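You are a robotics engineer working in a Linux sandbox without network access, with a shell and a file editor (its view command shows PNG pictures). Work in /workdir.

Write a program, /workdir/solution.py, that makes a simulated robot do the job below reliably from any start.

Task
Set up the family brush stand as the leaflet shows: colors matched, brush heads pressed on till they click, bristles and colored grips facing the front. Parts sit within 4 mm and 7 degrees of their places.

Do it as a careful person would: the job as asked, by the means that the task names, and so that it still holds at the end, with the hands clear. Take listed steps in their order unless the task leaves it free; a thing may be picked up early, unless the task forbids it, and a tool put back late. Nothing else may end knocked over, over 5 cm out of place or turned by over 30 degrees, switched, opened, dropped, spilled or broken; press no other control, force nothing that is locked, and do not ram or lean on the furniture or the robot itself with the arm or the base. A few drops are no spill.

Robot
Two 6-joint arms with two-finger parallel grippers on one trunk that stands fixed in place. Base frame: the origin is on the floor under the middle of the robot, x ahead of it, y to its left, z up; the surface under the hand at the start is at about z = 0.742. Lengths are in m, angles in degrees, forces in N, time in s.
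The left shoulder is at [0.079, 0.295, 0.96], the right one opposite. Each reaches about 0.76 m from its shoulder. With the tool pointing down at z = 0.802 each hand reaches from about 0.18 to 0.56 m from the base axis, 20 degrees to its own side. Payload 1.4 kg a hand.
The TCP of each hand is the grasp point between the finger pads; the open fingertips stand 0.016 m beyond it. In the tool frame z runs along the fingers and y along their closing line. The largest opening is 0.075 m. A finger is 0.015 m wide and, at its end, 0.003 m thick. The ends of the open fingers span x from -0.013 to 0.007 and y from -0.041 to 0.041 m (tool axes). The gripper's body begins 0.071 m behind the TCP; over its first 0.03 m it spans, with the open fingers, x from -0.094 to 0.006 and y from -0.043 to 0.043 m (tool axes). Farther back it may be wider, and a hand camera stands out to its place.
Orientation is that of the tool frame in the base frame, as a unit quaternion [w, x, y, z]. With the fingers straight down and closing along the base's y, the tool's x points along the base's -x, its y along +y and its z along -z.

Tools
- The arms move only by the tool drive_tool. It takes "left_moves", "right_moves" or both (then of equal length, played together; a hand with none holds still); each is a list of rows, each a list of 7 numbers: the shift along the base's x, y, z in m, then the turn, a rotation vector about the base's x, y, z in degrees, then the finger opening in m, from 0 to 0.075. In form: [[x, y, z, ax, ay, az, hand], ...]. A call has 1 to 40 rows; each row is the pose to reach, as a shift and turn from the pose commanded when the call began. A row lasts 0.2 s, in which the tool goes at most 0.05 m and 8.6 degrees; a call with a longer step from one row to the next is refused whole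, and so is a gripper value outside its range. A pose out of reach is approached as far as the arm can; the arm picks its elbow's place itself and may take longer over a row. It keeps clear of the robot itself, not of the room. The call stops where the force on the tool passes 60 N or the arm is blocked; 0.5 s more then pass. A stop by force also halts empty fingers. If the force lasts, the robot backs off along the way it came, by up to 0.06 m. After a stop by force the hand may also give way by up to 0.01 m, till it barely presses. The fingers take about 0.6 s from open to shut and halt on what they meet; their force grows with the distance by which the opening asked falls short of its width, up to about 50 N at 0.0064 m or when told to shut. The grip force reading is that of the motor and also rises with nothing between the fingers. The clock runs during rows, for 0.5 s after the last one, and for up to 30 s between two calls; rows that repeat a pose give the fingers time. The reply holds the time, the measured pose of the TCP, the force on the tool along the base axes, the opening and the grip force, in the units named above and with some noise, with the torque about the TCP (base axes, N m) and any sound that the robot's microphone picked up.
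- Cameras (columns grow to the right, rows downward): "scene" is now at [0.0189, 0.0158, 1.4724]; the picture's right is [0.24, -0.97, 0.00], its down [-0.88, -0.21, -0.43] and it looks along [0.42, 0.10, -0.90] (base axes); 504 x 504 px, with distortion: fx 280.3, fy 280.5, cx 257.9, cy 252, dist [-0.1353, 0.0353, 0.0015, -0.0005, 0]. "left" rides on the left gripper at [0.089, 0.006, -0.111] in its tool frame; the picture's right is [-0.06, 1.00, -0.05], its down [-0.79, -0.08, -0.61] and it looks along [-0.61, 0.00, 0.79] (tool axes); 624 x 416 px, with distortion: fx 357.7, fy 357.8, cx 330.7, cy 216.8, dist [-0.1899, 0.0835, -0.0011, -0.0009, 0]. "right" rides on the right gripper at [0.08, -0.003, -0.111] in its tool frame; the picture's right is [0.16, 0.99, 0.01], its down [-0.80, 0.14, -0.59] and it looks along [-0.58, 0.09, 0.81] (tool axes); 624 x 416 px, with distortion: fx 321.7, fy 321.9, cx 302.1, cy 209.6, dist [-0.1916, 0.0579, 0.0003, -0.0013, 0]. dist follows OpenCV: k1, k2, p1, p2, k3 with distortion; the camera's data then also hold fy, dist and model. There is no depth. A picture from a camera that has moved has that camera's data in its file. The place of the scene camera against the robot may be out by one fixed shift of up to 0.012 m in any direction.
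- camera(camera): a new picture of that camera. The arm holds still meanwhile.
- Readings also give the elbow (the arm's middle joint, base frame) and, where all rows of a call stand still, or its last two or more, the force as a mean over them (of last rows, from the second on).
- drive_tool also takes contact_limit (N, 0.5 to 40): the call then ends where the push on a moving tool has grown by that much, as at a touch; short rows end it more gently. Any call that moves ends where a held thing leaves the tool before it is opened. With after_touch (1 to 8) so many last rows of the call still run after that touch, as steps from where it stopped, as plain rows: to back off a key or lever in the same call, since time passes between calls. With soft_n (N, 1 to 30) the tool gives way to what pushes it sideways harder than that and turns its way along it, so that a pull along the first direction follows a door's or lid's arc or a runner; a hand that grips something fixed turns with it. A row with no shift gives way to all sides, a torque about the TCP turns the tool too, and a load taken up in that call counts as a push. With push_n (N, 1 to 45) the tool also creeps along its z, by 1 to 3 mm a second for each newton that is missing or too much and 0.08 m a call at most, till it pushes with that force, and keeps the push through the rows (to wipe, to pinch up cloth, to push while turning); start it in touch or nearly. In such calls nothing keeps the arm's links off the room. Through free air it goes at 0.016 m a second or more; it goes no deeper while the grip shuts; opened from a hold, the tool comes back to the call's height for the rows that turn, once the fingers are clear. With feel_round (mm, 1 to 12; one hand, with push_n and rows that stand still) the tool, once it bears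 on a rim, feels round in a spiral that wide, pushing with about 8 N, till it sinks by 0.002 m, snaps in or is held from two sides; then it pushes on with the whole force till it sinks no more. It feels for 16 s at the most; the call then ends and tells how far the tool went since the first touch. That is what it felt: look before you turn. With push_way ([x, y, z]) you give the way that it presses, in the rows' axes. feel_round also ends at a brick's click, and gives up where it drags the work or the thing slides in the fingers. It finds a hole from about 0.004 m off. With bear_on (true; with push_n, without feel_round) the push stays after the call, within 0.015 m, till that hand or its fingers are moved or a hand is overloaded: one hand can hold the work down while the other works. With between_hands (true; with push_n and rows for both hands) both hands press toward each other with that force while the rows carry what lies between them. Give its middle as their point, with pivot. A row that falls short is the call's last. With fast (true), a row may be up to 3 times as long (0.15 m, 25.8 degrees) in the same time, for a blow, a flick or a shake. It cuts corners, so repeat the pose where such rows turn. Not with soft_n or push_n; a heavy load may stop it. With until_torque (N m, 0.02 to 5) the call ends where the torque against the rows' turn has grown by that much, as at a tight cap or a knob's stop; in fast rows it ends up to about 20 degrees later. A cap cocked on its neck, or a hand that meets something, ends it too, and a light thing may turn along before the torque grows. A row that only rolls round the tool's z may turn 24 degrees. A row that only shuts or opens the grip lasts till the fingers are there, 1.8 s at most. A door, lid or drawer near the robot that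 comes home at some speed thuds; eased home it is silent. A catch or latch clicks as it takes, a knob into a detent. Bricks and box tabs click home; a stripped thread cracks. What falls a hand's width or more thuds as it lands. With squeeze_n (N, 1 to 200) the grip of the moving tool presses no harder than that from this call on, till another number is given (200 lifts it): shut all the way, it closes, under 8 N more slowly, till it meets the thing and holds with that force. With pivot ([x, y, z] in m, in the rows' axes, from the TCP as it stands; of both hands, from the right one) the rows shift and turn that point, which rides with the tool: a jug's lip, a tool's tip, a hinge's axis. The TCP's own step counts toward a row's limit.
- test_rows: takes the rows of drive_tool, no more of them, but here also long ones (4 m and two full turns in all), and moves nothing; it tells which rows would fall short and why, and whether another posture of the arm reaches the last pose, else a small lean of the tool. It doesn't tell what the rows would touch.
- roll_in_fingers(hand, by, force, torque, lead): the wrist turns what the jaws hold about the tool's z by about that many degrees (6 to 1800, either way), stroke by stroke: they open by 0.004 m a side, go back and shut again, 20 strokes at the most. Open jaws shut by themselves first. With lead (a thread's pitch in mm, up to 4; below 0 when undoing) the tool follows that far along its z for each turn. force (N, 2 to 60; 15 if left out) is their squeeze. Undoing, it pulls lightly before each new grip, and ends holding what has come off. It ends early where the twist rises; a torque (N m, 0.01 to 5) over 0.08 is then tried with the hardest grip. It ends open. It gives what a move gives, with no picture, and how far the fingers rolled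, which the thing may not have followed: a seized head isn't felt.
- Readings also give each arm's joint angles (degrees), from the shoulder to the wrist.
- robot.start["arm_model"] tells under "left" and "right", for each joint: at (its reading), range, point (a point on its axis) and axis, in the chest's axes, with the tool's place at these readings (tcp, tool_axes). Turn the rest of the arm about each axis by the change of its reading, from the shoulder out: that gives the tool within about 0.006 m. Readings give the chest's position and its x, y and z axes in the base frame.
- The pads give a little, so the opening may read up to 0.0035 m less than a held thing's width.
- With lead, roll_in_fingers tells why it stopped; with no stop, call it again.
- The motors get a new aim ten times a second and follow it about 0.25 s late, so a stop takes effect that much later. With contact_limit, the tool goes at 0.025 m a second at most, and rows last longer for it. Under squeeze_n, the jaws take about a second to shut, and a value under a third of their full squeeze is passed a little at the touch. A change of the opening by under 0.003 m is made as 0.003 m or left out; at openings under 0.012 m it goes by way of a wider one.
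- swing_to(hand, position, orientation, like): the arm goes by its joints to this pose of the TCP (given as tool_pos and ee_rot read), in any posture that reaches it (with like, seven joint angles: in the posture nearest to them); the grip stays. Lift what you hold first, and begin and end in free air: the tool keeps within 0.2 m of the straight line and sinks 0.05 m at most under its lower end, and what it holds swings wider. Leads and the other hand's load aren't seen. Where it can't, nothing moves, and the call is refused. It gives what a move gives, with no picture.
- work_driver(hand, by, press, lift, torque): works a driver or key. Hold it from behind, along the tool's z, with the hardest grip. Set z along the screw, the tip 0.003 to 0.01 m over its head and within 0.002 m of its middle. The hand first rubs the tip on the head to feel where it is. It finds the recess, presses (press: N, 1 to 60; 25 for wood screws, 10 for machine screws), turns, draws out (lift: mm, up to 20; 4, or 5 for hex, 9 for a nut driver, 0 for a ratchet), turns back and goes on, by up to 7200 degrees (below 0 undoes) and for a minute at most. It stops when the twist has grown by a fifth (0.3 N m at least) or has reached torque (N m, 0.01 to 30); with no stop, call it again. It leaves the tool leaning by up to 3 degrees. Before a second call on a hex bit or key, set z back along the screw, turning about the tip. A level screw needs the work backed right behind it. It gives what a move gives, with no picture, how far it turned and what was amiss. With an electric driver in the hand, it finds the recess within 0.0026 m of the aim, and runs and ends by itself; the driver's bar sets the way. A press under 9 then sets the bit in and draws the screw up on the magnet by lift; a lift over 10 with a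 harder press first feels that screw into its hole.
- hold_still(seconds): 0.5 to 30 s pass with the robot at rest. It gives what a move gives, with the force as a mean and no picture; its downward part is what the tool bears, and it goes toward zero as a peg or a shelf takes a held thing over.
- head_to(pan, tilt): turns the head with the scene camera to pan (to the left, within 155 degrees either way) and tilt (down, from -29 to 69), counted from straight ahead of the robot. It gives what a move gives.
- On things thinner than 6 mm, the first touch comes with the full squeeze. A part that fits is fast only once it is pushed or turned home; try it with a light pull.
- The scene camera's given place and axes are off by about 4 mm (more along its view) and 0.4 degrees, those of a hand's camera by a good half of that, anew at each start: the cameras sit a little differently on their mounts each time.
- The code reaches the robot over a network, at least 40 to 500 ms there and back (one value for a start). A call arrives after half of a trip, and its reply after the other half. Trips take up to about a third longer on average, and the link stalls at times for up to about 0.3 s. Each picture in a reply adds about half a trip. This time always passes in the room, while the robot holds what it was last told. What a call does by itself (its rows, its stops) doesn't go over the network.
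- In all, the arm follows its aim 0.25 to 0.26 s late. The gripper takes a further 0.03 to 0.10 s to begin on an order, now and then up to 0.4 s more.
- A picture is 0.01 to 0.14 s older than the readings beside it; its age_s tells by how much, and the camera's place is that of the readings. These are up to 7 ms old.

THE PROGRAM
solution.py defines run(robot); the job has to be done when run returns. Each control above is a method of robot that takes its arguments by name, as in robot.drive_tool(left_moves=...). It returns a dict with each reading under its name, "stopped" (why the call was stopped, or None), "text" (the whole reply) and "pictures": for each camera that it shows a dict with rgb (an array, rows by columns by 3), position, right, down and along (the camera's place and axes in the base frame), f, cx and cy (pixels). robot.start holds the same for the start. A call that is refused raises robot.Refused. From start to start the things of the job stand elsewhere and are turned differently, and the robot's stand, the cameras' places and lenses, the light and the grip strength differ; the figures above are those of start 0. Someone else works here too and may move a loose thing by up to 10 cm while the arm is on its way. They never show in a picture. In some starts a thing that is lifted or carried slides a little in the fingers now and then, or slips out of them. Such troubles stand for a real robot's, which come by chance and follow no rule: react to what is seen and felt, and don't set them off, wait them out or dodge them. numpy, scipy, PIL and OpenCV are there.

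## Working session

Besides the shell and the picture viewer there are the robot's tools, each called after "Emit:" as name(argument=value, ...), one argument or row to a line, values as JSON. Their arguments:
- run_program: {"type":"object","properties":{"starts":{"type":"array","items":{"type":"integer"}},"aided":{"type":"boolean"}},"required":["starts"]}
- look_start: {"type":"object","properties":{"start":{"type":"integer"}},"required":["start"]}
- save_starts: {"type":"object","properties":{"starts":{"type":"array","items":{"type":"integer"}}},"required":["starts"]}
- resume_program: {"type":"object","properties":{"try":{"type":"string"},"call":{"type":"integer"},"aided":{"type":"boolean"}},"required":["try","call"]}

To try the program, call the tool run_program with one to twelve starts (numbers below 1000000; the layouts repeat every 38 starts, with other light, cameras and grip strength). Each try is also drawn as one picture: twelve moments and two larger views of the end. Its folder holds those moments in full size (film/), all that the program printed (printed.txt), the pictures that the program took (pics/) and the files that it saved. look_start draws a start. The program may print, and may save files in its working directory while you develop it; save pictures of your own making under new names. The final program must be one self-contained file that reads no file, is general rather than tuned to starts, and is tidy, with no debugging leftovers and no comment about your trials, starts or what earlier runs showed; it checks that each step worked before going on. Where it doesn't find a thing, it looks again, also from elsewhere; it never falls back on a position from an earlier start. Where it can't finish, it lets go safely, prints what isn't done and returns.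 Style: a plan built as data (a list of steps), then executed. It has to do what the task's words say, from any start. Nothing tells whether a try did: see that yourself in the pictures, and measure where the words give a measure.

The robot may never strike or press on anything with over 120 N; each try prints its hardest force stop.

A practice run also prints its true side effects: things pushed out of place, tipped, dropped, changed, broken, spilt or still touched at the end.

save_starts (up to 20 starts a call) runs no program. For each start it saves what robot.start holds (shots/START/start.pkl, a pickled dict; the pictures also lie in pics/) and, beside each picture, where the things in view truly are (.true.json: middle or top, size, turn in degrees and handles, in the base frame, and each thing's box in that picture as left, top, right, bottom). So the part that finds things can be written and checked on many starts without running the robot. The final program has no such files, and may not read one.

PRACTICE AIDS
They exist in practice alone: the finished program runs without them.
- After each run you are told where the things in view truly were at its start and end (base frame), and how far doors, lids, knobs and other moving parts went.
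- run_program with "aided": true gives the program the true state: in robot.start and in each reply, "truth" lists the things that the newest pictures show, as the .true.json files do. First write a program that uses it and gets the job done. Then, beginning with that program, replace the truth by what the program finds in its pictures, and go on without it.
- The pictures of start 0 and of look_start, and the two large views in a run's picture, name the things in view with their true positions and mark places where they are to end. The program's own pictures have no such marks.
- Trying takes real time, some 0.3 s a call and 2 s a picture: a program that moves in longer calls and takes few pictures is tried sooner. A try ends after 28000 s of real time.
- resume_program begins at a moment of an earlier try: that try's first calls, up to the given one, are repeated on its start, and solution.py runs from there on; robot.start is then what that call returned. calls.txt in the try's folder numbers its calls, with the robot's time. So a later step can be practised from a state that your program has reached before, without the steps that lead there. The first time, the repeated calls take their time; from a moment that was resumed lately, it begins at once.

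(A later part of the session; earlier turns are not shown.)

```bash
cd /workdir && cat src/p5_filter.py src/p6_arm.py
```

```text
# ---------------------------------------------------------------- estimation

class Filter:
    """A Kalman filter over everything that is not known exactly."""

    def __init__(self):
        self.x, self.P = np.zeros(0), np.zeros((0, 0))

    def add(self, sigmas, means=0.0):
        slots = len(self.x) + np.arange(len(sigmas))
        self.x, self.P = np.pad(self.x, (0, len(slots))), np.pad(self.P, (0, len(slots)))
        self.x[slots] = means
        self.loosen(slots, sigmas)
        return slots

    def loosen(self, slots, sigmas):
        self.P[slots, slots] += np.square(sigmas)

    def fade(self, slots, sigmas, keep=0.0):
        """Keeps only that share of what is known about the slots."""
        self.x[slots] *= keep
        self.P[slots] *= keep
        self.P[:, slots] *= keep
        self.loosen(slots, np.multiply(sigmas, np.sqrt(1 - keep ** 2)))

    def pick(self, slots, weights=None):
        rows = np.zeros((len(slots) if weights is None else len(weights), len(self.x)))
        rows[:, slots] = np.eye(len(slots)) if weights is None else weights
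        return rows

    def recast(self, slots, rows):
        """Lets the slots stand for the error of rows @ x from now on."""
        mapping = np.eye(len(self.x))
        mapping[slots] = rows
        self.x[slots], self.P = 0, mapping @ self.P @ mapping.T

    def covariance(self, rows):
        return rows @ self.P @ rows.T

    def update(self, rows, information, pull):
        """Takes in a measurement of rows @ x, given as its information matrix and vector."""
        link = self.P @ rows.T
        gain = link @ np.linalg.inv(np.eye(len(rows)) + information @ rows @ link)
        self.x = self.x + gain @ pull
        self.P = self.P - gain @ information @ link.T
        self.P = (self.P + self.P.T) / 2

    def tell(self, rows, errors, sigmas):
        weights = 1 / np.square(sigmas)
        self.update(rows, np.diag(weights), weights * errors)


class Thing:
    """A thing on the table or in a hand. Its pose is kept in the base frame or in the holder's tool frame."""

    def __init__(self, state, kind, colour=None, name=None):
        self.state, self.kind, self.colour = state, kind, colour
        self.name = name or ' '.join(filter(None, (colour, kind)))
        self.solids, self.slots = shape(kind, colour), state.add(np.zeros(6))
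        self.bodies = [solid for solid in self.solids if isinstance(solid, Solid)]
        corners = np.vstack([carry(solid.at, [solid.low, solid.high]) for solid in self.bodies])
        self.radius, self.height = np.abs(corners[:, :2]).max(), corners[:, 2].max()
        self.base, self.holder, self.seen, self.missed = None, None, 0, 0
        self.votes = np.zeros(len(ROUND))

    def put(self, frame, sigmas, holder=None):
        self.base, self.holder = frame, holder
        self.state.fade(self.slots, sigmas)

    def pass_to(self, holder):
        """The thing comes into a hand, or leaves it if holder is None."""
        frame, rows = self.pose(), self.rows()
        if holder:
            tool = holder.pose()
            rows = both(tool).T @ (rows - lever(frame[:3, 3] - tool[:3, 3]) @ holder.rows())
            frame = inverse(tool) @ frame
        self.state.recast(self.slots, rows)
        (holder or self.holder).held = self if holder else None
        self.base, self.holder = frame, holder

    def local(self):
        return nudge(self.base, self.state.x[self.slots])

    def pose(self):
        return self.holder.pose() @ self.local() if self.holder else self.local()

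    def rows(self):
        """How the pose changes with the filter's state."""
        if not self.holder:
            return self.state.pick(self.slots)
        tool = self.holder.pose()
        return (self.state.pick(self.slots, both(tool))
                + lever(tool[:3, :3] @ self.local()[:3, 3]) @ self.holder.rows())

    def place(self):
        return self.pose()[:3, 3]

    def doubt(self):
        return np.sqrt(np.diag(self.state.covariance(self.rows())))

    def loosen(self, sigmas):
        """Allows for a move of that size along and about the thing's own axes."""
        axes = both(self.local())
        self.state.P[np.ix_(self.slots, self.slots)] += axes @ np.diag(np.square(sigmas)) @ axes.T


class Camera:
    """A camera on a hand, or the scene camera if arm is None."""

    def __init__(self, state, name, data, arm=None):
        self.state, self.name, self.arm = state, name, arm
        given = Picture(data, self).given
        self.mount = inverse(arm.read) @ given if arm else given
        self.floor = np.array([5e-4, 5e-4, 2e-3, 0.1, 0.1, 0.1]) * (1 if arm else 3)
        self.slots = state.add([1.8, 1.8, 2.4, 0.2, 0.2, 0.2] if arm else [8, 8, 8, 0.6, 0.6, 0.6])
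        self.shake = [0.15, 0.15, 0.15, 0.04, 0.04, 0.04] if arm else [1, 1, 1, 0.1, 0.1, 0.1]
        self.jitter, self.finger_views = state.add(self.shake), 0

    def receive(self, data):
        picture = Picture(data, self)
        self.state.fade(self.jitter, self.shake)
        if self.arm:
            self.arm.note(picture.given @ inverse(self.mount))
        else:
            self.mount = picture.given
        return picture

    def block_fingers(self, picture):
        for corners in self.finger_pieces():
            pixels = picture.project(carry(inverse(self.local()), corners))
            cv2.fillConvexPoly(picture.blocked, cv2.convexHull(np.round(pixels).astype(np.int32)), 1)
        picture.blocked, picture.maps = cv2.dilate(picture.blocked, np.ones((5, 5))), {}

    def finger_pieces(self):
        half = self.arm.gap / 2
        for side in (1, -1):
            for piece in zip(FINGER, FINGER[1:]):
                yield np.array([(x, side * (half + y), z) for z, back, thick in piece
                                for x in (FINGER_FRONT, back) for y in (0, thick)])
        yield np.array([(x, y, z) for x in (8, -90) for y in (-half - 24, half + 24, 42, -42) for z in (-69, -95)])

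    def local(self):
        return nudge(self.mount, self.state.x[self.slots])

    def pose(self):
        frame = self.arm.pose() @ self.local() if self.arm else self.local()
        return frame @ nudge(np.eye(4), self.state.x[self.jitter])

    def rows(self):
        shaken = self.state.pick(self.jitter, both(self.pose()))
        if not self.arm:
            return shaken + self.state.pick(self.slots)
        tool = self.arm.pose()
        return (shaken + self.state.pick(self.slots, both(tool))
                + lever(tool[:3, :3] @ self.local()[:3, 3]) @ self.arm.rows())

    def view(self, thing):
        """The thing's pose in this camera's frame, and how it changes with the filter's state."""
        eye, frame = self.pose(), thing.pose()
        return inverse(eye) @ frame, both(eye).T @ (thing.rows() - lever(frame[:3, 3] - eye[:3, 3]) @ self.rows())


class Match:
    """The fit of a thing's outline to a picture, starting from a view with a covariance."""

    def __init__(self, picture, solids, view, covariance, screens, least):
        self.start, self.view, self.good = view, view, False
        self.quality = self.surprise = self.score = self.share = self.merit = 0.0
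        outline = Outline(picture, solids, view, screens)
        self.count = len(outline)
        if self.count < 14:
            return
        floor = picture.camera.floor * np.r_[[norm(view[:3, 3])] * 3, 1, 1, 1]
        twist = outline.search(view, covariance + np.diag(floor ** 2))
        for reach in (3, 2, 1.5):
            if reach > 1.5:
                outline = Outline(picture, solids, nudge(view, twist), screens)
            if len(outline) < 14:
                return
            pixels, normals, slopes = outline.lay(nudge(view, twist))
            offsets, found = picture.edges(pixels, normals, reach)
            wanted = offsets + slopes @ twist
            for _ in range(4):
                errors = wanted - slopes @ twist
                weights = found / (1 + (errors / (0.3 * reach)) ** 2) ** 1.5 / (0.1 + 0.002 * len(outline))
                # All edges of one outline may lie a little too far out or in together.
                common = slopes.T @ weights / (weights.sum() + 1 / 0.12 ** 2)
                information = slopes.T @ (weights[:, None] * (slopes - common))
                softening = np.linalg.inv(np.eye(6) + information * floor ** 2)
                self.information = softening @ information
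                self.pull = softening @ (slopes - common).T @ (weights * wanted)
                scaled = np.linalg.solve(np.eye(6) + self.information @ covariance, self.pull)
                twist = covariance @ scaled + floor ** 2 * scaled
        self.view, self.surprise, self.count = nudge(view, twist), twist @ scaled, len(outline)
        self.quality = np.mean(found & (np.abs(wanted - slopes @ twist) < 0.7))
        self.score = outline.scores(self.view, np.zeros((1, 6)), 0)[0]
        self.outline, self.share, self.merit = outline, len(outline) / outline.whole, self.score + self.quality
        self.good = bool(self.quality > 0.42 and self.merit > least and self.surprise < 30)


# ---------------------------------------------------------------- the arms

STIFFNESS = np.array([80, 80, 80, 10, 10, 10]) * RAD
DRAG = np.array([0.3, 1.1, 0.9, 0.85, 0.6, 0.55])
PULSE_START = np.array([0.5, 2.2, 1.6, 1.4, 0.9, 0.9])
PULSE_GAIN = np.array([0.5, 0.75, 0.6, 0.5, 0.4, 0.4])
PULSE_SCATTER = np.array([0.08, 0.25, 0.2, 0.1, 0.1, 0.1])
SLACK = np.array([0.08, 0.1, 0.12, 0.2, 0.15, 0.15, 0.5, 0.5, 0.5])
SUBSETS = [np.array([k >> j & 1 for j in range(6)], bool) for k in range(1, 64)]


class Slipped(Trouble):
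    """The held thing has left the fingers."""


class Arm:
    """Moves one arm, with its joints' friction and its calibration taken into account."""

    def __init__(self, robot, state, side):
        self.robot, self.state, self.side = robot, state, side
        self.errors = state.add([1, 1.5, 1.5, 3, 1.5, 1.5] + [0, 0.06, 0.15, 0.4, 0.6, 0] + [0.03] * 6 + [0.3] * 6,
                                [0] * 12 + [-0.11, -0.055, -0.01, -0.02, -0.04, -0.04] + [0] * 6).reshape(4, 6)
        self.footing = state.add([9, 3, 6, 0.3, 0.6, 0], [0, 0, 0, 0, -0.9, 0])
        self.slack = state.add(SLACK)
        self.q, self.held, self.sounds = None, None, []
        self.bias, self.pulses = np.zeros(6), np.array([PULSE_START, PULSE_START])
        self.listen(robot.start)
        self.command, self.opening = self.q.copy(), min(self.gap, 75)
        self.camera = Camera(state, side, robot.start['pictures'][side], self)

    def listen(self, reply):
        """Takes in the readings of a reply."""
        told = pose(np.array(reply[self.side + '_tool_pos']) * 1000, from_quaternion(reply[self.side + '_ee_rot']))
        reckoned = links(self.side, np.delete(reply[self.side + '_joint angles'], 2))[-1]
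        self.note(nudge(told, difference(reckoned, told) * [0, 0, 0, 0.5, 0.5, 0.5]))
        self.gap = reply[self.side + '_finger_gap'] * 1000
        self.reply = reply

    def note(self, read):
        q = joint_angles(self.side, read)
        if self.q is not None:
            self.state.fade(self.slack, SLACK, np.exp(-norm(q - self.q) / 30))
        self.read, self.q = read, q
        self.torques = gravity_torques(self.side, links(self.side, q))

    def causes(self, q, torques, lead=0.0):
        """What the joints' errors are proportional to: one, load, play and angle."""
        return np.stack(np.broadcast_arrays(1, torques, np.tanh(2 * lead / DRAG), (q - [30, 20, 90, 50, 90, 0]) / 60), -2)

    def bend(self, causes):
        return (self.state.x[self.errors] * causes).sum(-2) + self.state.x[self.slack[:6]]

    def floor(self):
        """The shift and tilt of the whole arm."""
        twist = self.state.x[self.footing] + np.r_[self.state.x[self.slack[6:]], 0, 0, 0]
        return nudge(pose(shoulder(self.side)), twist) @ pose(-shoulder(self.side))

    def present_causes(self):
        return self.causes(self.q, self.torques, self.command - self.bias - self.q)

    def pose(self):
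        """Where the tool truly is."""
        return self.floor() @ links(self.side, self.q + self.bend(self.present_causes()))[-1]

    def twists(self, point):
        return joint_twists(self.side, links(self.side, self.q + self.bend(self.present_causes())),
                            carry(inverse(self.floor()), point))

    def rows(self):
        place, pick = self.pose()[:3, 3], self.state.pick
        twists = self.twists(place)
        return (pick(self.errors.ravel(), np.hstack([twists * cause for cause in self.present_causes()]))
                + pick(self.footing, lever(place - shoulder(self.side)))
                + pick(self.slack, np.c_[twists, np.eye(6)[:, :3]]))

    def solve(self, tool):
        """The joint readings at which the tool truly has this pose."""
        q = joint_angles(self.side, inverse(self.floor()) @ tool)
        return q - self.bend(self.causes(q, gravity_torques(self.side, links(self.side, q))))

    def send(self, commands, opening=None, **options):
        """Plays a list of joint commands, one row each."""
        self.opening = self.opening if opening is None else float(np.clip(opening, 0, 75))
        path = [self.command]
        for q in commands:
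            q = np.clip(q, LOWEST - [0, 0, 5, 0, 0, 0], HIGHEST)
            step = difference(links(self.side, q)[-1], links(self.side, path[-1])[-1])
            path += list(np.linspace(path[-1], q, int(max(norm(step[:3]) / 42, norm(step[3:]) / 7.5)) + 2)[1:])
        for first in range(1, len(path), 40):
            start, chunk = links(self.side, self.command)[-1], path[first:first + 40]
            rows = [[*map(float, difference(tool, start) * [1e-3, 1e-3, 1e-3, 1, 1, 1]), self.opening / 1000]
                    for tool in links(self.side, chunk)[-1]]
            self.listen(self.robot.drive_tool(**{self.side + '_moves': rows}, **options))
            self.command = chunk[-1]
            self.sounds += [line for line in self.reply['text'].splitlines() if 'click' in line]
            if self.reply['stopped']:
                reason = self.reply['stopped']
                self.resume()
                raise (Slipped if self.held else Trouble)(f'the {self.side} arm was stopped: {reason}')

    def resume(self):
        """Sets the commanded pose to where the arm is."""
        self.command = self.q.copy()
        self.listen(self.robot.swing_to(hand=self.side, position=[float(x) for x in self.read[:3, 3] / 1000],
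                                        orientation=to_quaternion(self.read),
                                        like=self.reply[self.side + '_joint angles']))

    def follow(self, path, speed=100.0, push=np.zeros(6), opening=None):
        """Goes through the joint angles of path. Each command leads its joint by what friction holds it back."""
        steps = [self.q]
        for q in path:
            twist = difference(links(self.side, q)[-1], links(self.side, steps[-1])[-1])
            count = int(max(norm(twist[:3]), 5 * norm(twist[3:])) / (0.2 * speed)) + 1
            steps += list(np.linspace(steps[-1], q, count + 1)[1:])
        steps = np.array(steps)
        ahead = steps[np.minimum(np.arange(len(steps)) + 2, len(steps) - 1)] - steps[np.maximum(np.arange(len(steps)) - 6, 0)]
        leads = DRAG * np.clip(ahead / 0.25, -1, 1)
        commands = steps + self.bias + leads + np.outer(np.linspace(0, 1, len(steps)), push)
        self.send([*commands, commands[-1], commands[-1]], opening)
        clear = np.abs(ahead[-1]) > 1
        if not push.any():
            self.bias += 0.25 * clear * np.clip(steps[-1] - self.q, -0.6, 0.6)

    def line(self, tool):
        """Joint angles along the straight way to a pose."""
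        start = self.pose()
        twist = difference(tool, start)
        count = int(max(norm(twist[:3]) / 15, norm(twist[3:]) / 4)) + 1
        path = [self.solve(nudge(start, twist * k / count)) for k in range(1, count + 1)]
        if joint_margin(np.array(path)).min() < -2:
            raise Trouble('out of reach')
        return path

    def glide(self, tool, speed=40.0, force=0.0):
        """Goes straight to a pose and presses down there with force (N)."""
        self.follow(self.line(tool), speed, self.pressing(force))

    def pressing(self, force):
        return -force * self.twists(self.pose()[:3, 3])[2] / RAD / 1000 / STIFFNESS

    def relax(self):
        self.send([self.q + self.bias])

    def settle(self, goal, tolerances, point=np.eye(4), tries=10):
        """Brings a frame that rides on the tool to goal, with short pulses that break the joints' friction."""
        weights = 1 / np.asarray(tolerances, float)
        for _ in range(tries):
            frame = self.pose() @ point
            error = difference(goal, frame) * weights
            if norm(error) < 1:
                return True
            self.pulse(self.best_step(self.twists(frame[:3, 3]) * weights[:, None], error))
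        return norm(difference(goal, self.pose() @ point) * weights) < 1

    @staticmethod
    def best_step(twists, error):
        """The step of the joints that is likely to leave the least error. Coarse joints stay out if they can."""
        best, least = None, np.inf
        for chosen in SUBSETS:
            effects, step = (twists[:, chosen] ** 2).sum(0), np.zeros(6)
            step[chosen] = np.linalg.solve(twists[:, chosen].T @ twists[:, chosen] + np.diag(0.01 * effects),
                                           twists[:, chosen].T @ error)
            cost = norm(twists @ step - error) ** 2 + effects @ (0.5 * PULSE_SCATTER ** 2 + 0.01 * step ** 2)[chosen]
            if cost < least:
                best, least = step, cost
        return best

    def pulse(self, step):
        way, before = np.sign(step), self.q
        side, small = (way > 0).astype(int), np.abs(step) < 0.6
        rest = before + step + self.bias
        peak = before + self.bias + way * self.pulses[side, range(6)] + step / PULSE_GAIN
        if small.all():
            self.send([rest, peak, rest])
        else:
            lead = rest + way * DRAG
            self.send([np.where(small, rest, lead)] * 2 + [np.where(small, peak, lead), rest])
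        shortfall = np.clip(way * (before + step - self.q), -0.4, 0.4)
        self.pulses[side, range(6)] += 0.6 * small * shortfall / PULSE_GAIN
        self.pulses = np.clip(self.pulses, 0.4 * PULSE_START, 1.9 * PULSE_START)

    def grip(self, opening, squeeze=None):
        self.send([self.command] * 2, opening, **({'squeeze_n': squeeze} if squeeze else {}))
```

```bash
cd /workdir && cat src/p7_world.py
```

```text
# ---------------------------------------------------------------- the world

RANKS = ('stand', 'tray', 'leaflet', 'cup', 'handle', 'floss', 'ring', 'head', 'saucer')
SCENERY = ('tray', 'leaflet')
DRIFT = [0.04, 0.04, 0.02, 0.01, 0.01, 0.02]
STIRRED = [3, 3, 0.2, 0.4, 0.4, 4]
# How well a thing has to match to count as found. To be followed from picture to picture, it needs less.
FIND_MERIT = dict(zip(RANKS, (1.45, 1.15, 1.6, 1.7, 1.5, 1.75, 2.1, 1.65, 1.45)))


class World:
    """The robot and what it knows of the things on the table."""

    def __init__(self, robot):
        self.robot, self.state = robot, Filter()
        self.arms = {side: Arm(robot, self.state, side) for side in SIDES}
        self.overview = Camera(self.state, 'scene', robot.start['pictures']['scene'])
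        self.surveying = True
        self.table_slot = self.state.add([8], 742)
        self.things, self.fingers = [], Thing(self.state, 'fingers')
        self.fingers.put(np.eye(4), np.zeros(6))

    def add(self, kind, colour=None, name=None):
        self.things.append(Thing(self.state, kind, colour, name))
        return self.things[-1]

    def located(self):
        return sorted((t for t in self.things if t.base is not None), key=lambda t: RANKS.index(t.kind))

    def table(self):
        return self.state.x[self.table_slot[0]]

    def unknown_height(self):
        """How high the things stand whose places are not known yet."""
        return max([0] + [t.height + TRAY_FLOOR for t in self.things if t.base is None and self.surveying])

    def rest(self, thing, height, sigma):
        """Tells the filter how high the thing's origin is over the table."""
        rows = thing.rows()[2:3] - self.state.pick(self.table_slot)
        self.state.tell(rows, [self.table() + height - thing.pose()[2, 3]], [sigma])

    def shoot(self, camera):
        return self.develop(camera, self.robot.camera(camera=camera.name)['pictures'][camera.name])

    def develop(self, camera, data):
        """Prepares a picture. The first ones of the empty fingers tell how the camera sits on its hand."""
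        picture, arm = camera.receive(data), camera.arm
        if arm and not arm.held and arm.gap > 18 and camera.finger_views < 4:
            fingers = self.fingers
            fingers.solids, fingers.holder = finger_edges(arm.gap), arm
            view, rows = camera.view(fingers)
            match = Match(picture, fingers.solids, view, self.state.covariance(rows), [], 1.6)
            if match.good:
                self.absorb(picture, fingers, match)
                camera.finger_views += 1
            picture.fm = match
        if arm:
            camera.block_fingers(picture)
        return picture

    def screens(self, camera, thing, frame):
        """The solids that may hide the thing from the camera if it is at frame."""
        back, result = inverse(camera.pose()), []
        sight = carry(back @ frame, [0, 0, thing.height / 2])
        for other in self.located():
            view = back @ other.pose()
            middle = carry(view, [0, 0, other.height / 2])
            aside = norm(middle - sight * np.clip(middle @ sight / (sight @ sight), 0, 1))
            if other is not thing and other.kind != 'leaflet' and aside < sum(
                    np.hypot(t.radius, t.height / 2) for t in (thing, other)):
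                result += [(solid, view) for solid in other.bodies]
        if thing.kind == 'handle' and not thing.holder:
            result.append((HOLDER, back @ frame))
        return result

    def match(self, picture, thing, extra=np.zeros(6)):
        view, rows = picture.camera.view(thing)
        covariance = self.state.covariance(rows) + both(view) @ np.diag(np.square(extra)) @ both(view).T
        screens = self.screens(picture.camera, thing, thing.pose())
        return Match(picture, thing.solids, view, covariance, screens, FIND_MERIT[thing.kind] - 0.3)

    def absorb(self, picture, thing, match):
        state, start = self.state, match.start
        x, P = state.x.copy(), state.P
        for _ in range(2):
            view, rows = picture.camera.view(thing)
            curved = difference(view, start) - rows @ (state.x - x)
            state.x, state.P = x, P
            state.update(rows, match.information, match.pull - match.information @ curved)

    def study(self, picture):
        """Fits everything that the picture should show. Returns the match for each such thing."""
        matches = {}
        for thing in self.located():
            middle = carry(picture.camera.view(thing)[0], [0, 0, thing.height / 2])
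            if thing.kind in SCENERY or middle[2] < 0.3 * norm(middle) or picture.camera.arm and norm(middle) > 520:
                continue
            thing.loosen(DRIFT)
            match = self.match(picture, thing)
            if match.count < 14:
                continue
            if match.quality < 0.7 and match.share > 0.35:
                wider = self.match(picture, thing, STIRRED)
                if wider.good and wider.merit > match.merit + 0.25:
                    thing.loosen(STIRRED)
                    match = wider
            if match.good:
                self.absorb(picture, thing, match)
                if thing.kind == 'handle' and thing.doubt()[5] > 5:
                    self.read_grip(picture, thing, match)
            if match.share > 0.5 and picture.camera.arm:
                thing.seen, thing.missed = thing.seen + match.good, 0 if match.good else thing.missed + 1
            matches[thing] = match
        return matches

    def coat(self, picture, handle, view, colour, heights):
        """How much of the colour the handle shows at each angle, and how much of it is in sight there."""
        points = on_round(ROUND[:, None], 14.1, np.array(heights))
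        eye = inverse(view)[:3, 3]
        pixels = picture.project(carry(view, points))
        shown = picture.shows(pixels) & ((unit((eye - points)[..., :2]) * unit(points[..., :2])).sum(-1) > 0.35)
        for solid, frame in self.screens(picture.camera, handle, picture.camera.pose() @ view):
            back = inverse(frame)
            shown[shown] = ~solid.hides(carry(back @ view, points[shown]), back[:3, 3])
        return (sample(picture.paint(colour), pixels) * shown).mean(1), shown.mean(1)

    def colour_of(self, picture, handle, view):
        amounts = [max(self.coat(picture, handle, view, colour, heights)[0].sum()
                       for heights in ([BAND - 2], [BAND], [BAND + 2], GRIP_HEIGHTS)) for colour in COLOURS]
        first, second = np.sort(amounts)[:0:-1]
        return COLOURS[np.argmax(amounts)] if first > 3 + 2 * second else None

    def read_grip(self, picture, handle, match):
        """Turns the handle's frame to where its coloured grip is, or must be since it is nowhere else."""
        paint, shown = self.coat(picture, handle, match.view, handle.colour, GRIP_HEIGHTS)
        handle.votes += paint - 0.4 * shown
        fits = (np.abs(wrap(ROUND[:, None] - ROUND)) < GRIP_ANGLE) @ handle.votes
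        likely = wrap(ROUND[fits > fits.max() - 0.6] - ROUND[fits.argmax()])
        steps = fits.argmax() + round(likely.mean() / ROUND[1])
        handle.base, handle.votes = handle.base @ turn(2, steps * ROUND[1]), np.roll(handle.votes, -steps)
        handle.loosen([0, 0, 0, 0, 0, 100])
        self.state.tell(handle.pose()[:3, 2] @ handle.rows()[None, 3:], [0], [4 + likely.std()])

    def support(self, place):
        """How high over the table the surface at a place is."""
        for thing in self.located():
            if thing.kind in ('stand', 'tray'):
                if thing.bodies[-1].distance(np.r_[carry(inverse(thing.pose()), place)[:2], 3]) < 0:
                    return DECK if thing.kind == 'stand' else TRAY_FLOOR
        return 0

    def guesses(self, picture, thing, centre, radius):
        """The poses of the upright thing near centre that fit the picture best, and how coarse they are."""
        eye, centre = picture.camera.pose(), np.r_[centre[:2], self.table()]
        pixel = norm(centre - eye[:3, 3]) / picture.focal[0]
        blur = 1 if thing.radius < 6 * pixel else 2 if thing.radius < 20 * pixel else 4
        step, tile = 1.3 * blur * pixel, 0.2 * pixel * picture.focal[0]
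        period = 0 if thing.kind in ('handle', 'head') else SYMMETRY.get(thing.kind, 0)
        angles = np.linspace(-90, period - 90, int(period * RAD * thing.radius / step / 1.5) + 1, endpoint=False)
        if thing.kind == 'leaflet':
            angles = np.arange(-130, -49, 5)
        cells = np.arange(-tile / 2, tile / 2, step)
        moves = np.c_[(*grid(cells, cells, [0]),)]
        twists = np.c_[moves @ eye[:3, :3], 0 * moves]
        tiles, found = np.arange(-(radius // tile) - 1, radius // tile + 2) * tile, []
        for place in centre + np.c_[(*grid(tiles, tiles, [0]),)]:
            spot = carry(inverse(eye), place + thing.height / 2 * UP)
            if (norm(place - centre) > radius + tile / 2 or spot[2] < 60 or picture.camera.arm and norm(spot) > 500
                    or (np.abs(picture.project(spot) - picture.size / 2) > picture.size / 2 + 20).any()):
                continue
            for angle in angles:
                frame = pose(place + self.support(place) * UP) @ turn(2, angle)
                view = inverse(eye) @ frame
                scores = Outline(picture, thing.bodies, view, cropped=False).scores(view, twists, blur, 60)
                for _ in range(2):
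                    best = moves[scores.argmax()]
                    found.append((scores.max(), pose(best) @ frame))
                    scores[norm(moves - best) < 15] = -1
        found = [frame for _, frame in sorted(found, key=lambda item: -item[0]) if self.has_room(thing, frame)]
        return found[:6], [step, step, 0.5, 0.2, 0.2, 30 if thing.kind == 'head' else 0.5 * period / len(angles)]

    def has_room(self, thing, frame):
        for other in self.located():
            spot = carry(inverse(other.pose()), frame[:3, 3])
            if other.kind == 'leaflet' and spot[1] > 0 and abs(spot[0]) < 330:
                return False
            alike = other.kind == thing.kind or not {thing.kind, other.kind} & {'stand', *SCENERY}
            if other is not thing and alike and abs(spot[2]) < 20 and norm(spot) < 0.7 * (thing.radius + other.radius):
                return False
        return True

    def belongs_to_stand(self, eye, thing, match):
        """Whether the match is in line with one of the stand's sockets, which resemble some of the parts."""
        beyond = carry(eye, 3 * carry(match.view, match.outline.rows[:, :3]))
        for stand in self.located():
            if stand.kind == 'stand' and thing.kind not in SCENERY:
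                back = inverse(stand.pose())
                hidden = [solid.hides(carry(back, beyond), carry(back, eye[:3, 3])) for solid in stand.bodies]
                return np.any(hidden, 0).mean() > 0.5 and match.quality < 0.8
        return False

    def find(self, picture, thing, centre, radius):
        """Looks for a thing whose place is not known."""
        frames, sigmas = self.guesses(picture, thing, centre, radius)
        eye, matches = picture.camera.pose(), []
        covariance = both(eye).T @ np.diag(np.square(sigmas)) @ both(eye)
        for frame in frames:
            screens = self.screens(picture.camera, thing, frame)
            for angle in range(0, 360, 90 if thing.kind == 'head' else 360):
                view = inverse(eye) @ frame @ turn(2, angle)
                matches.append(Match(picture, thing.bodies, view, covariance, screens, FIND_MERIT[thing.kind]))
        self.tried = matches
        for match in sorted(matches, key=lambda m: -m.merit):
            if (match.good and match.share > 0.55 and not self.belongs_to_stand(eye, thing, match)
                    and (thing.kind != 'handle' or self.colour_of(picture, thing, match.view) == thing.colour)):
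                frame, lean = eye @ match.view, 0.03 if thing.radius > 50 else 0.3
                height = self.support(frame[:3, 3]) * (thing.radius < 50)
                thing.put(pose(frame[:3, 3]) @ turn(2, yaw(frame)), [25, 25, 25, lean, lean, 8])
                self.rest(thing, *((height + 2, 2) if thing.kind == 'head' else (height, 0.3)))
                thing.seen, thing.missed, thing.votes = int(bool(picture.camera.arm)), 0, 0 * thing.votes
                self.absorb(picture, thing, match)
                if thing.kind == 'handle':
                    self.read_grip(picture, thing, match)
                return match
        return None
```

```bash
cd /workdir && cat src/p8_planning.py src/p9_skills.py
```

```text
# ---------------------------------------------------------------- planning

class Hold:
    """How a kind of thing is held and how deep it sits in its place.

    heights are those of the fingertips over the thing's foot. widths maps the hand's azimuth
    against the thing to the thing's width; a round thing has one width for all azimuths.
    """

    def __init__(self, heights, widths, squeeze, depth, bite=0, leans=(0,)):
        self.heights, self.squeeze, self.depth, self.bite, self.leans = heights, squeeze, depth, bite, leans
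        self.widths = widths if isinstance(widths, dict) else dict.fromkeys(np.arange(0, 360, 7.5), widths)


HOLDS = {'floss': Hold([24], {0: 44, 90: 18, 180: 44, 270: 18}, 12, 11),
         'saucer': Hold([4], 56, 10, 3),
         'cup': Hold([56], 55, 8, 12, bite=3),
         'handle': Hold([55, 72, 88], 28, 30, 18, bite=6),
         'ring': Hold([0.8], 18, 8, 30, leans=(0, 5, 10, 15)),
         'head': Hold([6], 14, 20, 22)}
PITCHES = np.arange(0, 81, 5)
FINGER_ROOM, TRAVEL_ROOM = 8, 28


def hand_balls(arm):
    """Rows of x, y, z, radius and finger side for balls that cover the hand, with its fingers shut."""
    balls = []
    for z in (15, 8, 0, -11.6, -22, -32, -42, -55, -69):
        back, thick = (np.interp(-z, -FINGER[:, 0], FINGER[:, k]) for k in (1, 2))
        radius = thick / 2
        for x in np.linspace(FINGER_FRONT - 0.6 * radius, back + 0.6 * radius, 3 if z > 5 else 5):
            balls += [(x, side * radius, min(z, 14), radius, side) for side in (1, -1)]
    balls += [(x, y, -86, 18, 0) for x in (-81, -56, -31, -6) for y in (-30, 0, 30)]
    balls += [(-44, 0, z, 33, 0) for z in (-115, -140, -166, -195)]
    lens = carry(arm.camera.local(), [0, 0, -5])
    return np.array(balls + [(*lens, 20, 0)] + [(x, lens[1], -125, 13, 0) for x in (5, 30, 55)])


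def thing_balls(thing):
    """Balls that cover a held thing."""
    if thing.height > 3 * thing.radius:
        points, radius = np.outer(np.linspace(thing.radius / 2, thing.height - thing.radius, 12), UP), thing.radius
    else:
        points, radius = on_round(*grid(np.arange(0, 360, 30), [thing.radius], [0, thing.height])), 0
    return np.c_[carry(thing.local(), points), np.tile([radius, 0], (len(points), 1))]


def clearance(world, tools, balls, gaps, ignore=None):
    """The least distance between the hand and anything else, for each of the tool's poses."""
    local = balls[:, :3] + np.multiply.outer(np.multiply.outer(gaps, balls[:, 4]), [0, 0.5, 0])
    points = carry(tools, local)
    room = points[..., 2] - world.table() - world.unknown_height()
    for thing in world.located():
        if thing is not ignore and not thing.holder:
            near = (norm(points[..., :2] - thing.place()[:2]) < 1.42 * thing.radius + 70) & (
                points[..., 2] < thing.place()[2] + thing.height + 70) if tilt(thing.pose()) < 20 else room < 200
            inside = carry(inverse(thing.pose()), points[near])
            room[near] = np.min([room[near]] + [solid.distance(inside) for solid in thing.bodies], 0)
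    return (room - balls[:, 3]).min(-1)


def route(world, arm, goal, opening):
    """Joint angles to pass through on the way to goal, so that the hand keeps away from everything."""
    balls = np.vstack([hand_balls(arm)] + ([thing_balls(arm.held)] if arm.held else []))
    gap, ends = max(arm.gap, opening), links(arm.side, [arm.q, goal])[-1]
    end_rooms = clearance(world, ends, balls, gap)

    def cost(a, b):
        length = norm(np.subtract(b, a) * [9, 9, 6, 4, 3, 2])
        tools = links(arm.side, np.linspace(a, b, int(length / 18) + 3))[-1]
        from_ends = norm(tools[:, None, :3, 3] - ends[:, :3, 3])
        wanted = np.minimum((end_rooms - 2 + 0.2 * from_ends).min(1), TRAVEL_ROOM)
        return length + 40 + 20 * max((wanted - clearance(world, tools, balls, gap)).max(), 0) ** 2, length

    direct, length = cost(arm.q, goal)
    if direct < length + 100:
        return [goal]
    vias = []
    for tool in (ends[0], ends[1], links(arm.side, (arm.q + goal) / 2)[-1]):
        outward = unit((tool[:3, 3] - shoulder(arm.side)) * [1, 1, 0])
        for up, back, lean in zip(*grid([20, 70, 130, 200], [0, 70, 160], [0, 25])):
            q = arm.solve(nudge(tool, np.r_[up * UP - back * outward, lean * np.cross(outward, UP)]))
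            if joint_margin(q) > 1:
                vias.append(q)
    leaving, arriving = ([cost(end, via)[0] for via in vias] for end in (arm.q, goal))
    choices = [(direct, [goal])] + [(a + b, [via, goal]) for a, b, via in zip(leaving, arriving, vias)]
    if min(total for total, _ in choices) > length + 500:
        heights = links(arm.side, vias)[-1][:, 2, 3] if vias else 0
        firsts, seconds = (np.argsort(costs - 3 * heights)[:7] for costs in (leaving, arriving))
        choices += [(leaving[i] + cost(vias[i], vias[j])[0] + arriving[j], [vias[i], vias[j], goal])
                    for i in firsts for j in seconds]
    total, path = min(choices, key=lambda choice: choice[0])
    if total > length + 7000:
        raise Trouble('there is no free way for the hand')
    return path


class Grasps:
    """All the ways for an arm to hold a thing at a given pose, with a cost for each.

    The arrays run over azimuth (against the thing), pitch and height.
    """

    def __init__(self, world, arm, thing, frame, lift):
        hold = HOLDS[thing.kind]
        self.arm, self.azimuths = arm, np.array(list(hold.widths))
        azimuth, pitch, height = np.meshgrid(self.azimuths, PITCHES, hold.heights, indexing='ij')
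        self.widths = np.array(list(hold.widths.values()))[:, None, None] + 0 * pitch
        tip = shift(-np.interp(pitch, [0, 45], [1.4, 6.4]), 0, -FINGER[0, 0])
        self.grasps = turn(2, azimuth) @ shift(hold.bite * np.sin(pitch * RAD), 0, height) @ aim(0, pitch) @ tip
        self.backs = np.minimum((thing.radius + 22) / np.sin(np.maximum(pitch, 1) * RAD),
                                (thing.height - height + max(hold.depth, 22)) / np.cos(pitch * RAD))
        tools = frame @ self.grasps
        stations = [tools, tools @ shift(z=-self.backs / 2), tools @ shift(z=-self.backs), shift(z=lift) @ tools]
        angles = [arm.solve(station) for station in stations]
        margin = np.min([joint_margin(q) for q in angles], 0)
        self.costs, chosen = np.full(pitch.shape, np.inf), margin > 1.5
        if chosen.any():
            balls, gaps = hand_balls(arm), np.minimum(self.widths[chosen] + 2 * FINGER_ROOM, 75)
            tips = (balls[:, 2] > -5) & (balls[:, 4] != 0)
            room = np.min([clearance(world, station[chosen], balls[~tips], gaps, thing) for station in stations]
                          + [clearance(world, shift(z=12) @ tools[chosen], balls[tips], gaps, thing)], 0)
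            body = balls[balls[:, 4] == 0]
            own = np.min([solid.distance(carry(self.grasps[chosen], body[:, :3])) - body[:, 3]
                          for solid in thing.bodies], (0, 2))
            room, q = np.minimum(room, own + 3), angles[0][chosen]
            self.costs[chosen] = np.where(room > 2.5, 60 / np.clip(room, 1, 16) ** 1.5 + 6 / margin[chosen]
                                          + ((q[:, 4] - 90) / 50) ** 2 + (q[:, 5] / 90) ** 2
                                          + ((pitch[chosen] - 20) / 50) ** 2, np.inf)

    def pick(self, index):
        return Grasp(self.arm, self.grasps[index], self.widths[index], self.backs[index])


class Grasp:
    """The tool's pose in the thing's frame, the width between the fingers and the length of the approach."""

    def __init__(self, arm, tool, width, back):
        self.arm, self.tool, self.width, self.back = arm, tool, width, back
        self.opening = min(width + 2 * FINGER_ROOM, 75)


def pair(thing, here, there, any_turn=False):
    """The best grasp to carry the thing between two poses: cost, grasp, and how the thing is turned at the end."""
    hold, best = HOLDS[thing.kind], (np.inf, None, None)
    turns = wrap(there.azimuths - here.azimuths[:, None])
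    left = np.abs(wrap(turns, SYMMETRY[thing.kind])) if thing.kind in SYMMETRY and not any_turn else 0 * turns
    penalty = np.where(left > 1, np.inf if thing.kind == 'floss' else 3 + left / 25, 0)
    for lean in hold.leans:
        skip = lean // PITCHES[1]
        costs = (here.costs[:, None, :len(PITCHES) - skip] + there.costs[None, :, skip:]
                 + penalty[..., None, None] + 0.9 * lean)
        i, j, *rest = np.unravel_index(costs.argmin(), costs.shape)
        if costs.min() < best[0]:
            ending = turn(2, there.azimuths[j]) @ turn(1, -lean) @ turn(2, -here.azimuths[i])
            best = (costs.min(), here.pick((i, *rest)), ending)
    return best


def stroke(grasps, angle):
    """The best grasp to turn a thing in its place toward angle: how far it turns, and the grasp."""
    way, step, best = int(np.sign(angle)), grasps.azimuths[1], (0, 0, None)
    costs = grasps.costs
    for count in range(1, int(abs(angle) / step) + 2):
        costs = np.maximum(costs, np.roll(grasps.costs, -way * count, 0))
        amount = min(count * step, abs(angle))
        worth = amount / (costs.min() + 4)
        if worth > best[0]:
            best = (worth, way * amount, grasps.pick(np.unravel_index(costs.argmin(), costs.shape)))
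    return best[1:]


# ---------------------------------------------------------------- skills

class Moved(Trouble):
    """A thing is no longer where it was seen."""


class Seat:
    """A place for a thing, given against the thing that bears it (or against the table)."""

    def __init__(self, bearer, offset, depth):
        self.bearer, self.offset, self.depth = bearer, offset, depth

    def pose(self):
        return self.bearer.pose() @ self.offset if self.bearer else self.offset

    def turned(self, ending):
        return Seat(self.bearer, self.offset @ ending, self.depth)


class Worker:
    """Looks for things, picks them up and puts them in their places."""

    def __init__(self, robot):
        self.world = World(robot)
        self.arms = self.world.arms
        self.parked = set()

    def look(self, arm):
        self.picture = self.world.shoot(arm.camera)
        return self.world.study(self.picture)

    def park(self, arm):
        if arm not in self.parked:
            side = SIDES[arm.side]
            self.go(arm, shift(300, 420 * side, 1020) @ aim(20 * side, 25), arm.opening)
            self.parked.add(arm)

    def go(self, arm, tool, opening):
        goal = arm.solve(tool)
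        if joint_margin(goal) < -1.5:
            raise Trouble('out of reach')
        arm.follow(route(self.world, arm, goal, opening), 110 if arm.held else 170, opening=opening)

    def travel(self, arm, tool, opening=None):
        for other in self.arms.values():
            if other is not arm:
                self.park(other)
        self.parked.discard(arm)
        self.go(arm, tool, arm.opening if opening is None else opening)

    def confirm(self, arm, thing, place):
        match = self.look(arm).get(thing)
        if match and match.share > 0.3 and not match.good or norm(thing.place() - place) > 12:
            raise Moved(f'the {thing.name} is not where it was')

    def grasp(self, thing, grasp):
        arm, place = grasp.arm, thing.place()
        self.travel(arm, thing.pose() @ grasp.tool @ shift(z=-grasp.back), grasp.opening)
        for back in (0.4 * grasp.back, 0):
            self.confirm(arm, thing, place)
            arm.glide(thing.pose() @ grasp.tool @ shift(z=-back), 30)
        self.confirm(arm, thing, place)
        arm.settle(thing.pose() @ grasp.tool, [1.5, 1.5, 1.2, 3, 3, 4], tries=5)
        arm.grip(0, HOLDS[thing.kind].squeeze)
        if abs(arm.gap - grasp.width) > 6:
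            raise Trouble(f'the fingers missed the {thing.name}')
        thing.pass_to(arm)
        thing.loosen([0.8, 0.8, 0.4, 1.2, 1.2, 2.5])
        self.centre_in_fingers(thing)

    def centre_in_fingers(self, thing):
        """Tells the filter that the thing's axis lies midway between the pads."""
        state, local = self.world.state, thing.local()
        state.loosen(thing.slots, [0, 2, 0, 0, 0, 0])
        level = (np.array([0, 0, 8]) - local[:3, 3]) @ local[:3, 2]
        arms = np.outer([level - 15, level + 15], local[:3, 2])
        rows = state.pick(thing.slots, np.array([lever(arm)[1] for arm in arms]))
        state.tell(rows, -local[1, 3] - arms[:, 1], [0.3, 0.3])

    def release(self, grasp):
        arm, thing = grasp.arm, grasp.arm.held
        arm.relax()
        thing.pass_to(None)
        arm.grip(grasp.opening)
        thing.loosen([1, 1, 1, 1.5, 1.5, 1.5])
        arm.glide(arm.pose() @ shift(z=-grasp.back), 40)

    def bring(self, thing, frame, speed=30, force=0.0):
        thing.holder.glide(frame @ inverse(thing.local()), speed, force)

    def line_up(self, thing, seat, offset, tolerance):
        """Holds the thing at an offset from its seat, going by the pictures."""
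        arm, limits = thing.holder, [tolerance, tolerance, 1.6, 2.5, 2.5, 2.5 if thing.kind in SYMMETRY else 6]
        for _ in range(3):
            self.look(arm)
            goal = pose(offset) @ seat.pose()
            if norm(difference(goal, thing.pose()) / limits) < 1.2:
                break
            arm.settle(goal, limits, thing.local(), 8)

    def set_down(self, thing, seat):
        arm, axis = thing.holder, seat.bearer.pose()[:3, 2] if seat.bearer else UP
        self.travel(arm, pose((seat.depth + 14) * axis) @ seat.pose() @ inverse(thing.local()))
        self.look(arm)
        self.bring(thing, pose((seat.depth + 3) * axis) @ seat.pose())
        self.line_up(thing, seat, (seat.depth + 3) * axis, 0.6)
        self.bring(thing, pose(max(seat.depth - 7, -1) * axis) @ seat.pose(), 12)
        self.look(arm)
        self.bring(thing, seat.pose(), 15, force=2)
        self.look(arm)
```

```bash
cd /workdir && cat tmp/dev.py tmp/e9.py tmp/e8.py tmp/ed.py tmp/ov.py
```

```text
import sys, pickle, time
np.set_printoptions(precision=2, suppress=True, linewidth=220)
class Spy:
    def __init__(s, robot):
        s.r=robot; s.start=robot.start; s.Refused=robot.Refused; s.log=[('start',{},robot.start)]; s.keep(robot.start); s.said=set()
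    def keep(s,o):
        s.now=o.get('truth',[])
    def __getattr__(s,name):
        def call(**kw):
            o=getattr(s.r,name)(**kw); s.log.append((name,kw,o if name=='camera' else {**o,'pictures':list(o.get('pictures',()))})); s.keep(o)
            for l in o['text'].splitlines():
                if any(k in l.lower() for k in('sound','click','thud','heard','slip','microphone')): print('   ##',len(s.log)-1,l[:200])
            if o.get('stopped'): print('   ## stopped',len(s.log)-1,o['stopped'])
            return o
        return call
    def dump(s): pickle.dump(s.log,open('calls.pkl','wb'))
KIND={'stand':'stand','tray':'tray','handle':'handle','head':'head','ring':'ring','saucer':'saucer','cup':'cup','box':'floss'}
def nearest(w,t,truth):
    c=[x for x in truth if 'size' in x and KIND.get(x['name'].split()[-1])==t.kind and (not t.colour or x['name'].startswith(t.colour))]
    if not c or t.base is None: return None
    x=min(c,key=lambda x:norm(true_pose(x)[:3,3]-t.place())); e=np.r_[t.place()-true_pose(x)[:3,3],wrap(yaw(t.pose())-x['yaw'],SYMMETRY[t.kind]) if t.kind in SYMMETRY else 0]
    return e

def true_pose(t):
    k=KIND.get(t['name'].split()[-1]); T=pose(np.r_[t['centre'][:2],t['foot_top_z'][0]]*1000)@turn(2,t['yaw'])
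    return T@shift(0,1.5) if k=='head' else T
def from_truth(w,truth,noise=3):
    for t in truth:
        k=KIND.get(t['name'].split()[-1])
        if not k or 'size' not in t: continue
        c=t['name'].split()[0]; th=w.add(k,c if c in COLOURS else None); T=true_pose(t); th.true=t
        lv=0.03 if k in('stand','tray') else 0.2
        th.put(T,[noise,noise,20,lv,lv,2])
        z0=[x for x in truth if 'stand' in x['name']][0]['foot_top_z'][0]
        w.state.x[w.table_slot]=z0*1000
        w.rest(th,round((t['foot_top_z'][0]-z0)*250)*4,0.1)
def lookat(target,dist,az,pitch,lift=0.2):
    R=aim(az,pitch); ax=unit(R[:3,:3]@(np.array([-0.6,0,0.8])+lift*np.array([0.8,0,0.6])))
    return pose(np.array(target)-dist*ax-R[:3,:3]@[83,0,-110],R[:3,:3])
def overlay(w,pic,matches,name=None,S=2):
    im=cv2.resize(pic.rgb[...,::-1].astype(np.uint8),None,fx=S,fy=S,interpolation=cv2.INTER_CUBIC)
    cs,_=cv2.findContours(cv2.resize(pic.blocked,None,fx=S,fy=S).astype(np.uint8),cv2.RETR_LIST,cv2.CHAIN_APPROX_SIMPLE); cv2.drawContours(im,cs,-1,(0,255,255),1)
    for t,m in matches.items():
        if hasattr(m,'outline'):
            for u in m.outline.lay(m.view)[0]: cv2.circle(im,tuple(int(k) for k in ((u+.5)*S-.5)*8),8,(255,0,255) if m.good else (0,0,255),-1,cv2.LINE_AA,3)
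    if pic.camera.arm: im=im[::-1,::-1].copy()
    if name: cv2.putText(im,name,(5,25),0,0.8,(0,255,255),2); cv2.imwrite(name+'.jpg',im,[1,88])
    return im
def brief(ms): return ' '.join(f"{t.name.replace(' ','')}{'' if m.good else '!'}({m.count},{m.quality:.2f},{m.score:.2f},{m.surprise:.0f})" for t,m in ms.items())

def fmt(v): return '['+' '.join(f'{x:.1f}' for x in v)+']' if v is not None else '-'
class Debug(Worker):
    def __init__(s,robot):
        sys.stdout=open('out.txt','w',buffering=1); s.spy=Spy(robot); s.focus=[]; super().__init__(s.spy)
    def n(s): return len(s.spy.log)-1
    def look(s,arm):
        snap=snapshot(s.world); ms=super().look(arm); o=s.spy.log[-1][2]; pickle.dump((snap,o['pictures'].pop(arm.side),arm.side,s.spy.now),open(f's{s.n():03d}.pkl','wb')); overlay(s.world,s.picture,ms,f'o{s.n():03d}')
        f=[t for t in s.focus if t.base is not None]
        print(' ',s.n(),arm.side[0],brief({t:m for t,m in ms.items() if t in f or not m.good and m.share>.5}),*[fmt(nearest(s.world,t,s.spy.now)) for t in f],s.rel())
        return ms
    def true(s,t):
        c=[x for x in s.spy.now if 'size' in x and KIND.get(x['name'].split()[-1])==t.kind and (not t.colour or x['name'].startswith(t.colour))]
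        return min(c,key=lambda x:norm(true_pose(x)[:3,3]-t.place())) if c and t.base is not None else None
    def rel(s):
        if len(s.focus)<2 or s.focus[0].base is None or s.focus[1].base is None: return ''
        t,b=s.focus; r='est'+fmt(difference(t.pose(),s.seat.pose())); x,y=s.true(t),s.true(b)
        if x and y: r+=' true'+fmt(difference(true_pose(x),true_pose(y)@s.seat.offset)[[0,1,2,5]])+f" tilt {x['tilt']},{y['tilt']}"
        return r
    def grasp(s,t,g):
        s.focus=[t]; print('grasp',t.name,g.arm.side,'pitch',round(np.arccos(-g.tool[2,2])/RAD),'z',round(g.tool[2,3]),'q',fmt(g.arm.solve(t.pose()@g.tool))); super().grasp(t,g)
        print('  gap',g.arm.gap,'in hand',fmt(difference(inverse(t.local()),g.tool)))
    def set_down(s,t,seat):
        s.focus=[t]+([seat.bearer] if seat.bearer else []); s.seat=seat; print('set_down',t.name); return super().set_down(t,seat)

def plain(o): return {k:(v.copy() if isinstance(v,np.ndarray) else v) for k,v in vars(o).items() if isinstance(v,(np.ndarray,int,float,str,bool,np.number,np.bool_)) or v is None}
def snapshot(w): return dict(state=plain(w.state),w=plain(w),ov=plain(w.overview),arms={s:(plain(a),plain(a.camera)) for s,a in w.arms.items()},things=[(plain(t),t.holder and (t.holder.side if isinstance(t.holder,Arm) else w.things.index(t.holder))) for t in w.things])

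def load_into(w,d):
    for p,h in d['things']:
        t=w.add(p['kind'],p['colour']); vars(t).update({k:v for k,v in p.items() if k not in('radius','height')})
    vars(w.state).update(d['state']); vars(w).update(d['w']); vars(w.overview).update(d['ov'])
    for s,(a,c) in d['arms'].items(): vars(w.arms[s]).update(a); vars(w.arms[s].camera).update(c)
    for t,(p,h) in zip(w.things,d['things']):
        if h in w.arms: t.holder=w.arms[h]; t.holder.held=t
        elif h is not None: t.holder=w.things[h]
def run(robot):
    k=Debug(robot); w=k.world; load_into(w,pickle.load(open('/workdir/runs/015_start9/s118.pkl','rb'))[0]); k.parked={k.arms['left']}
    STIRRED[:]=[0]*6; a=k.arms['right']; t=a.held; h=[x for x in w.things if x.name=='pink handle'][0]; seat=k.seat=Seat(h,shift(0,0,COLLAR),22); k.focus=[t,h]
    for b in h.solids:
        if isinstance(b,Border): b.least=0.12
    try:
        k.look(a); v=unit((h.place()-a.camera.pose()[:3,3])*[1,1,0]); side=np.cross(UP,v)
        for off in (3.3*side,2.3*side,1.5*side,0*side):
            print('offset',off); k.bring(t,pose(off+25*UP)@seat.pose()); k.line_up(t,seat,off+25*UP,0.5); k.bring(t,pose(off+17*UP)@seat.pose(),12); k.look(a)
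            if off.any(): k.bring(t,shift(z=9)@t.pose(),12)
        k.bring(t,seat.pose(),15,force=1); k.look(a)
        for F in (5,10,15,20,25,30,38):
            a.send([a.q+a.bias+a.pressing(F)]*4); print('F',F,a.reply[a.side+'_force'],a.gap); txt=a.reply['text']; k.look(a)
            if a.sounds: print(txt); break
            if tilt(t.pose())>5: break
        a.relax(); k.look(a)
    finally: k.spy.dump()
def run(robot):
    k=Debug(robot); w=k.world; w.surveying=False
    try:
        for a in k.arms.values(): a.follow([a.solve(pose([310,330*SIDES[a.side],1010])@aim(0,25))],200); k.park(a)
        k.spy.head_to(pan=3,tilt=58); p=w.shoot(w.overview); from_truth(w,k.spy.now); w.study(p); st=w.located()[0]; w.find(p,w.add('leaflet'),np.array([680.,80]),230)
        for s,a in w.arms.items():
            c=st.place(); tr=[t for t in w.things if t.kind=='tray' and (t.pose()[1,3]>50)==(s=='left')][0].place()
            for tgt,d,daz,pitch in ((c,380,20,25),(tr,380,0,10),(tr,370,35,20),(tr,370,-35,20)):
                for more in (0,10,20):
                    T=lookat(tgt,d,heading(tgt-shoulder(s))+daz,pitch+more); T[2,3]=max(T[2,3],w.table()+215)
                    if joint_margin(a.solve(T))>3: k.travel(a,T); k.look(a); break
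        order=sorted(COLOURS,key=lambda c:-carry(st.pose(),[SOCKETS[c],0,0])[0]); by=lambda kind,c=None:[t for t in w.things if t.kind==kind and t.colour==c][0]
        c=order[-1]; jobs=[(by('handle',c),Seat(st,shift(SOCKETS[c],0,DECK),18)),(by('ring',c),Seat(by('handle',c),shift(0,0,SHOULDER),30)),(by('head'),Seat(by('handle',c),shift(0,0,COLLAR),22))]
        for t,seat in jobs:
            cost,g,end=min((pair(t,Grasps(w,a,t,t.pose(),30),Grasps(w,a,t,seat.pose(),seat.depth+14)) for a in w.arms.values()),key=lambda x:x[0])
            k.grasp(t,g); k.look(g.arm); k.bring(t,shift(z=30)@t.pose()); k.look(g.arm); k.set_down(t,seat.turned(end))
            if t.kind=='head':
                a=g.arm; print('leftover',yaw(end))
                for F in (5,10,15,20,25,30):
                    a.send([a.q+a.bias+a.pressing(F)]*4); print('F',F,a.reply[a.side+'_force'],a.gap); k.look(a)
                    if a.sounds: print(a.reply['text']); break
            k.release(g); k.look(g.arm)
    finally: k.spy.dump()
import glob
def F(k): return glob.glob(f'/workdir/src/p{k}_*.py')[0] if not str(k).endswith('.py') else '/workdir/'+k
def sub(k,a,b):
    f=F(k); s=open(f).read(); assert s.count(a)==1,(f,a,s.count(a)); open(f,'w').write(s.replace(a,b))
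def between(k,a,b,new):
    f=F(k); s=open(f).read(); assert s.count(a)==1,(f,a,s.count(a)); i=s.index(a); j=s.index(b,i+1) if b else len(s); open(f,'w').write(s[:i]+new+s[j:])
import cv2,numpy as np,sys,glob,pickle
# ov.py run x0,y0,x1,y1 scale cols n n rN (r = raw picture)
d=glob.glob('/workdir/runs/'+sys.argv[1]+'*')[-1]; x0,y0,x1,y1=map(int,sys.argv[2].split(',')); s=float(sys.argv[3]); cols=int(sys.argv[4]); ims=[]; L=None
for n in sys.argv[5:]:
    if n[0]=='r':
        im=pickle.load(open(f'{d}/s{int(n[1:]):03d}.pkl','rb'))[1]['rgb'] if glob.glob(d+'/s*.pkl') else None
        if im is None: L=L or pickle.load(open(d+'/calls.pkl','rb')); im=list(L[int(n[1:])][2]['pictures'].values())[0]['rgb']
        im=cv2.resize(im[::-1,::-1,::-1] if im.shape[0]!=im.shape[1] else im[...,::-1],None,fx=2,fy=2,interpolation=cv2.INTER_CUBIC)
    else: im=cv2.imread(f'{d}/o{int(n):03d}.jpg' if n[0]!='x' else f'{d}/x{int(n[1:]):03d}.jpg')
    c=np.zeros((y1-y0,x1-x0,3),np.uint8); p=im[y0:y1,x0:x1]; c[:p.shape[0],:p.shape[1]]=p
    im=cv2.resize(c,None,fx=s,fy=s,interpolation=cv2.INTER_AREA if s<1 else cv2.INTER_CUBIC); cv2.putText(im,n,(4,18),0,.6,(0,255,255),2); ims.append(im)
while len(ims)%cols: ims.append(ims[0]*0)
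cv2.imwrite('/workdir/tmp/a.png',np.vstack([np.hstack(ims[r:r+cols]) for r in range(0,len(ims),cols)]))
```

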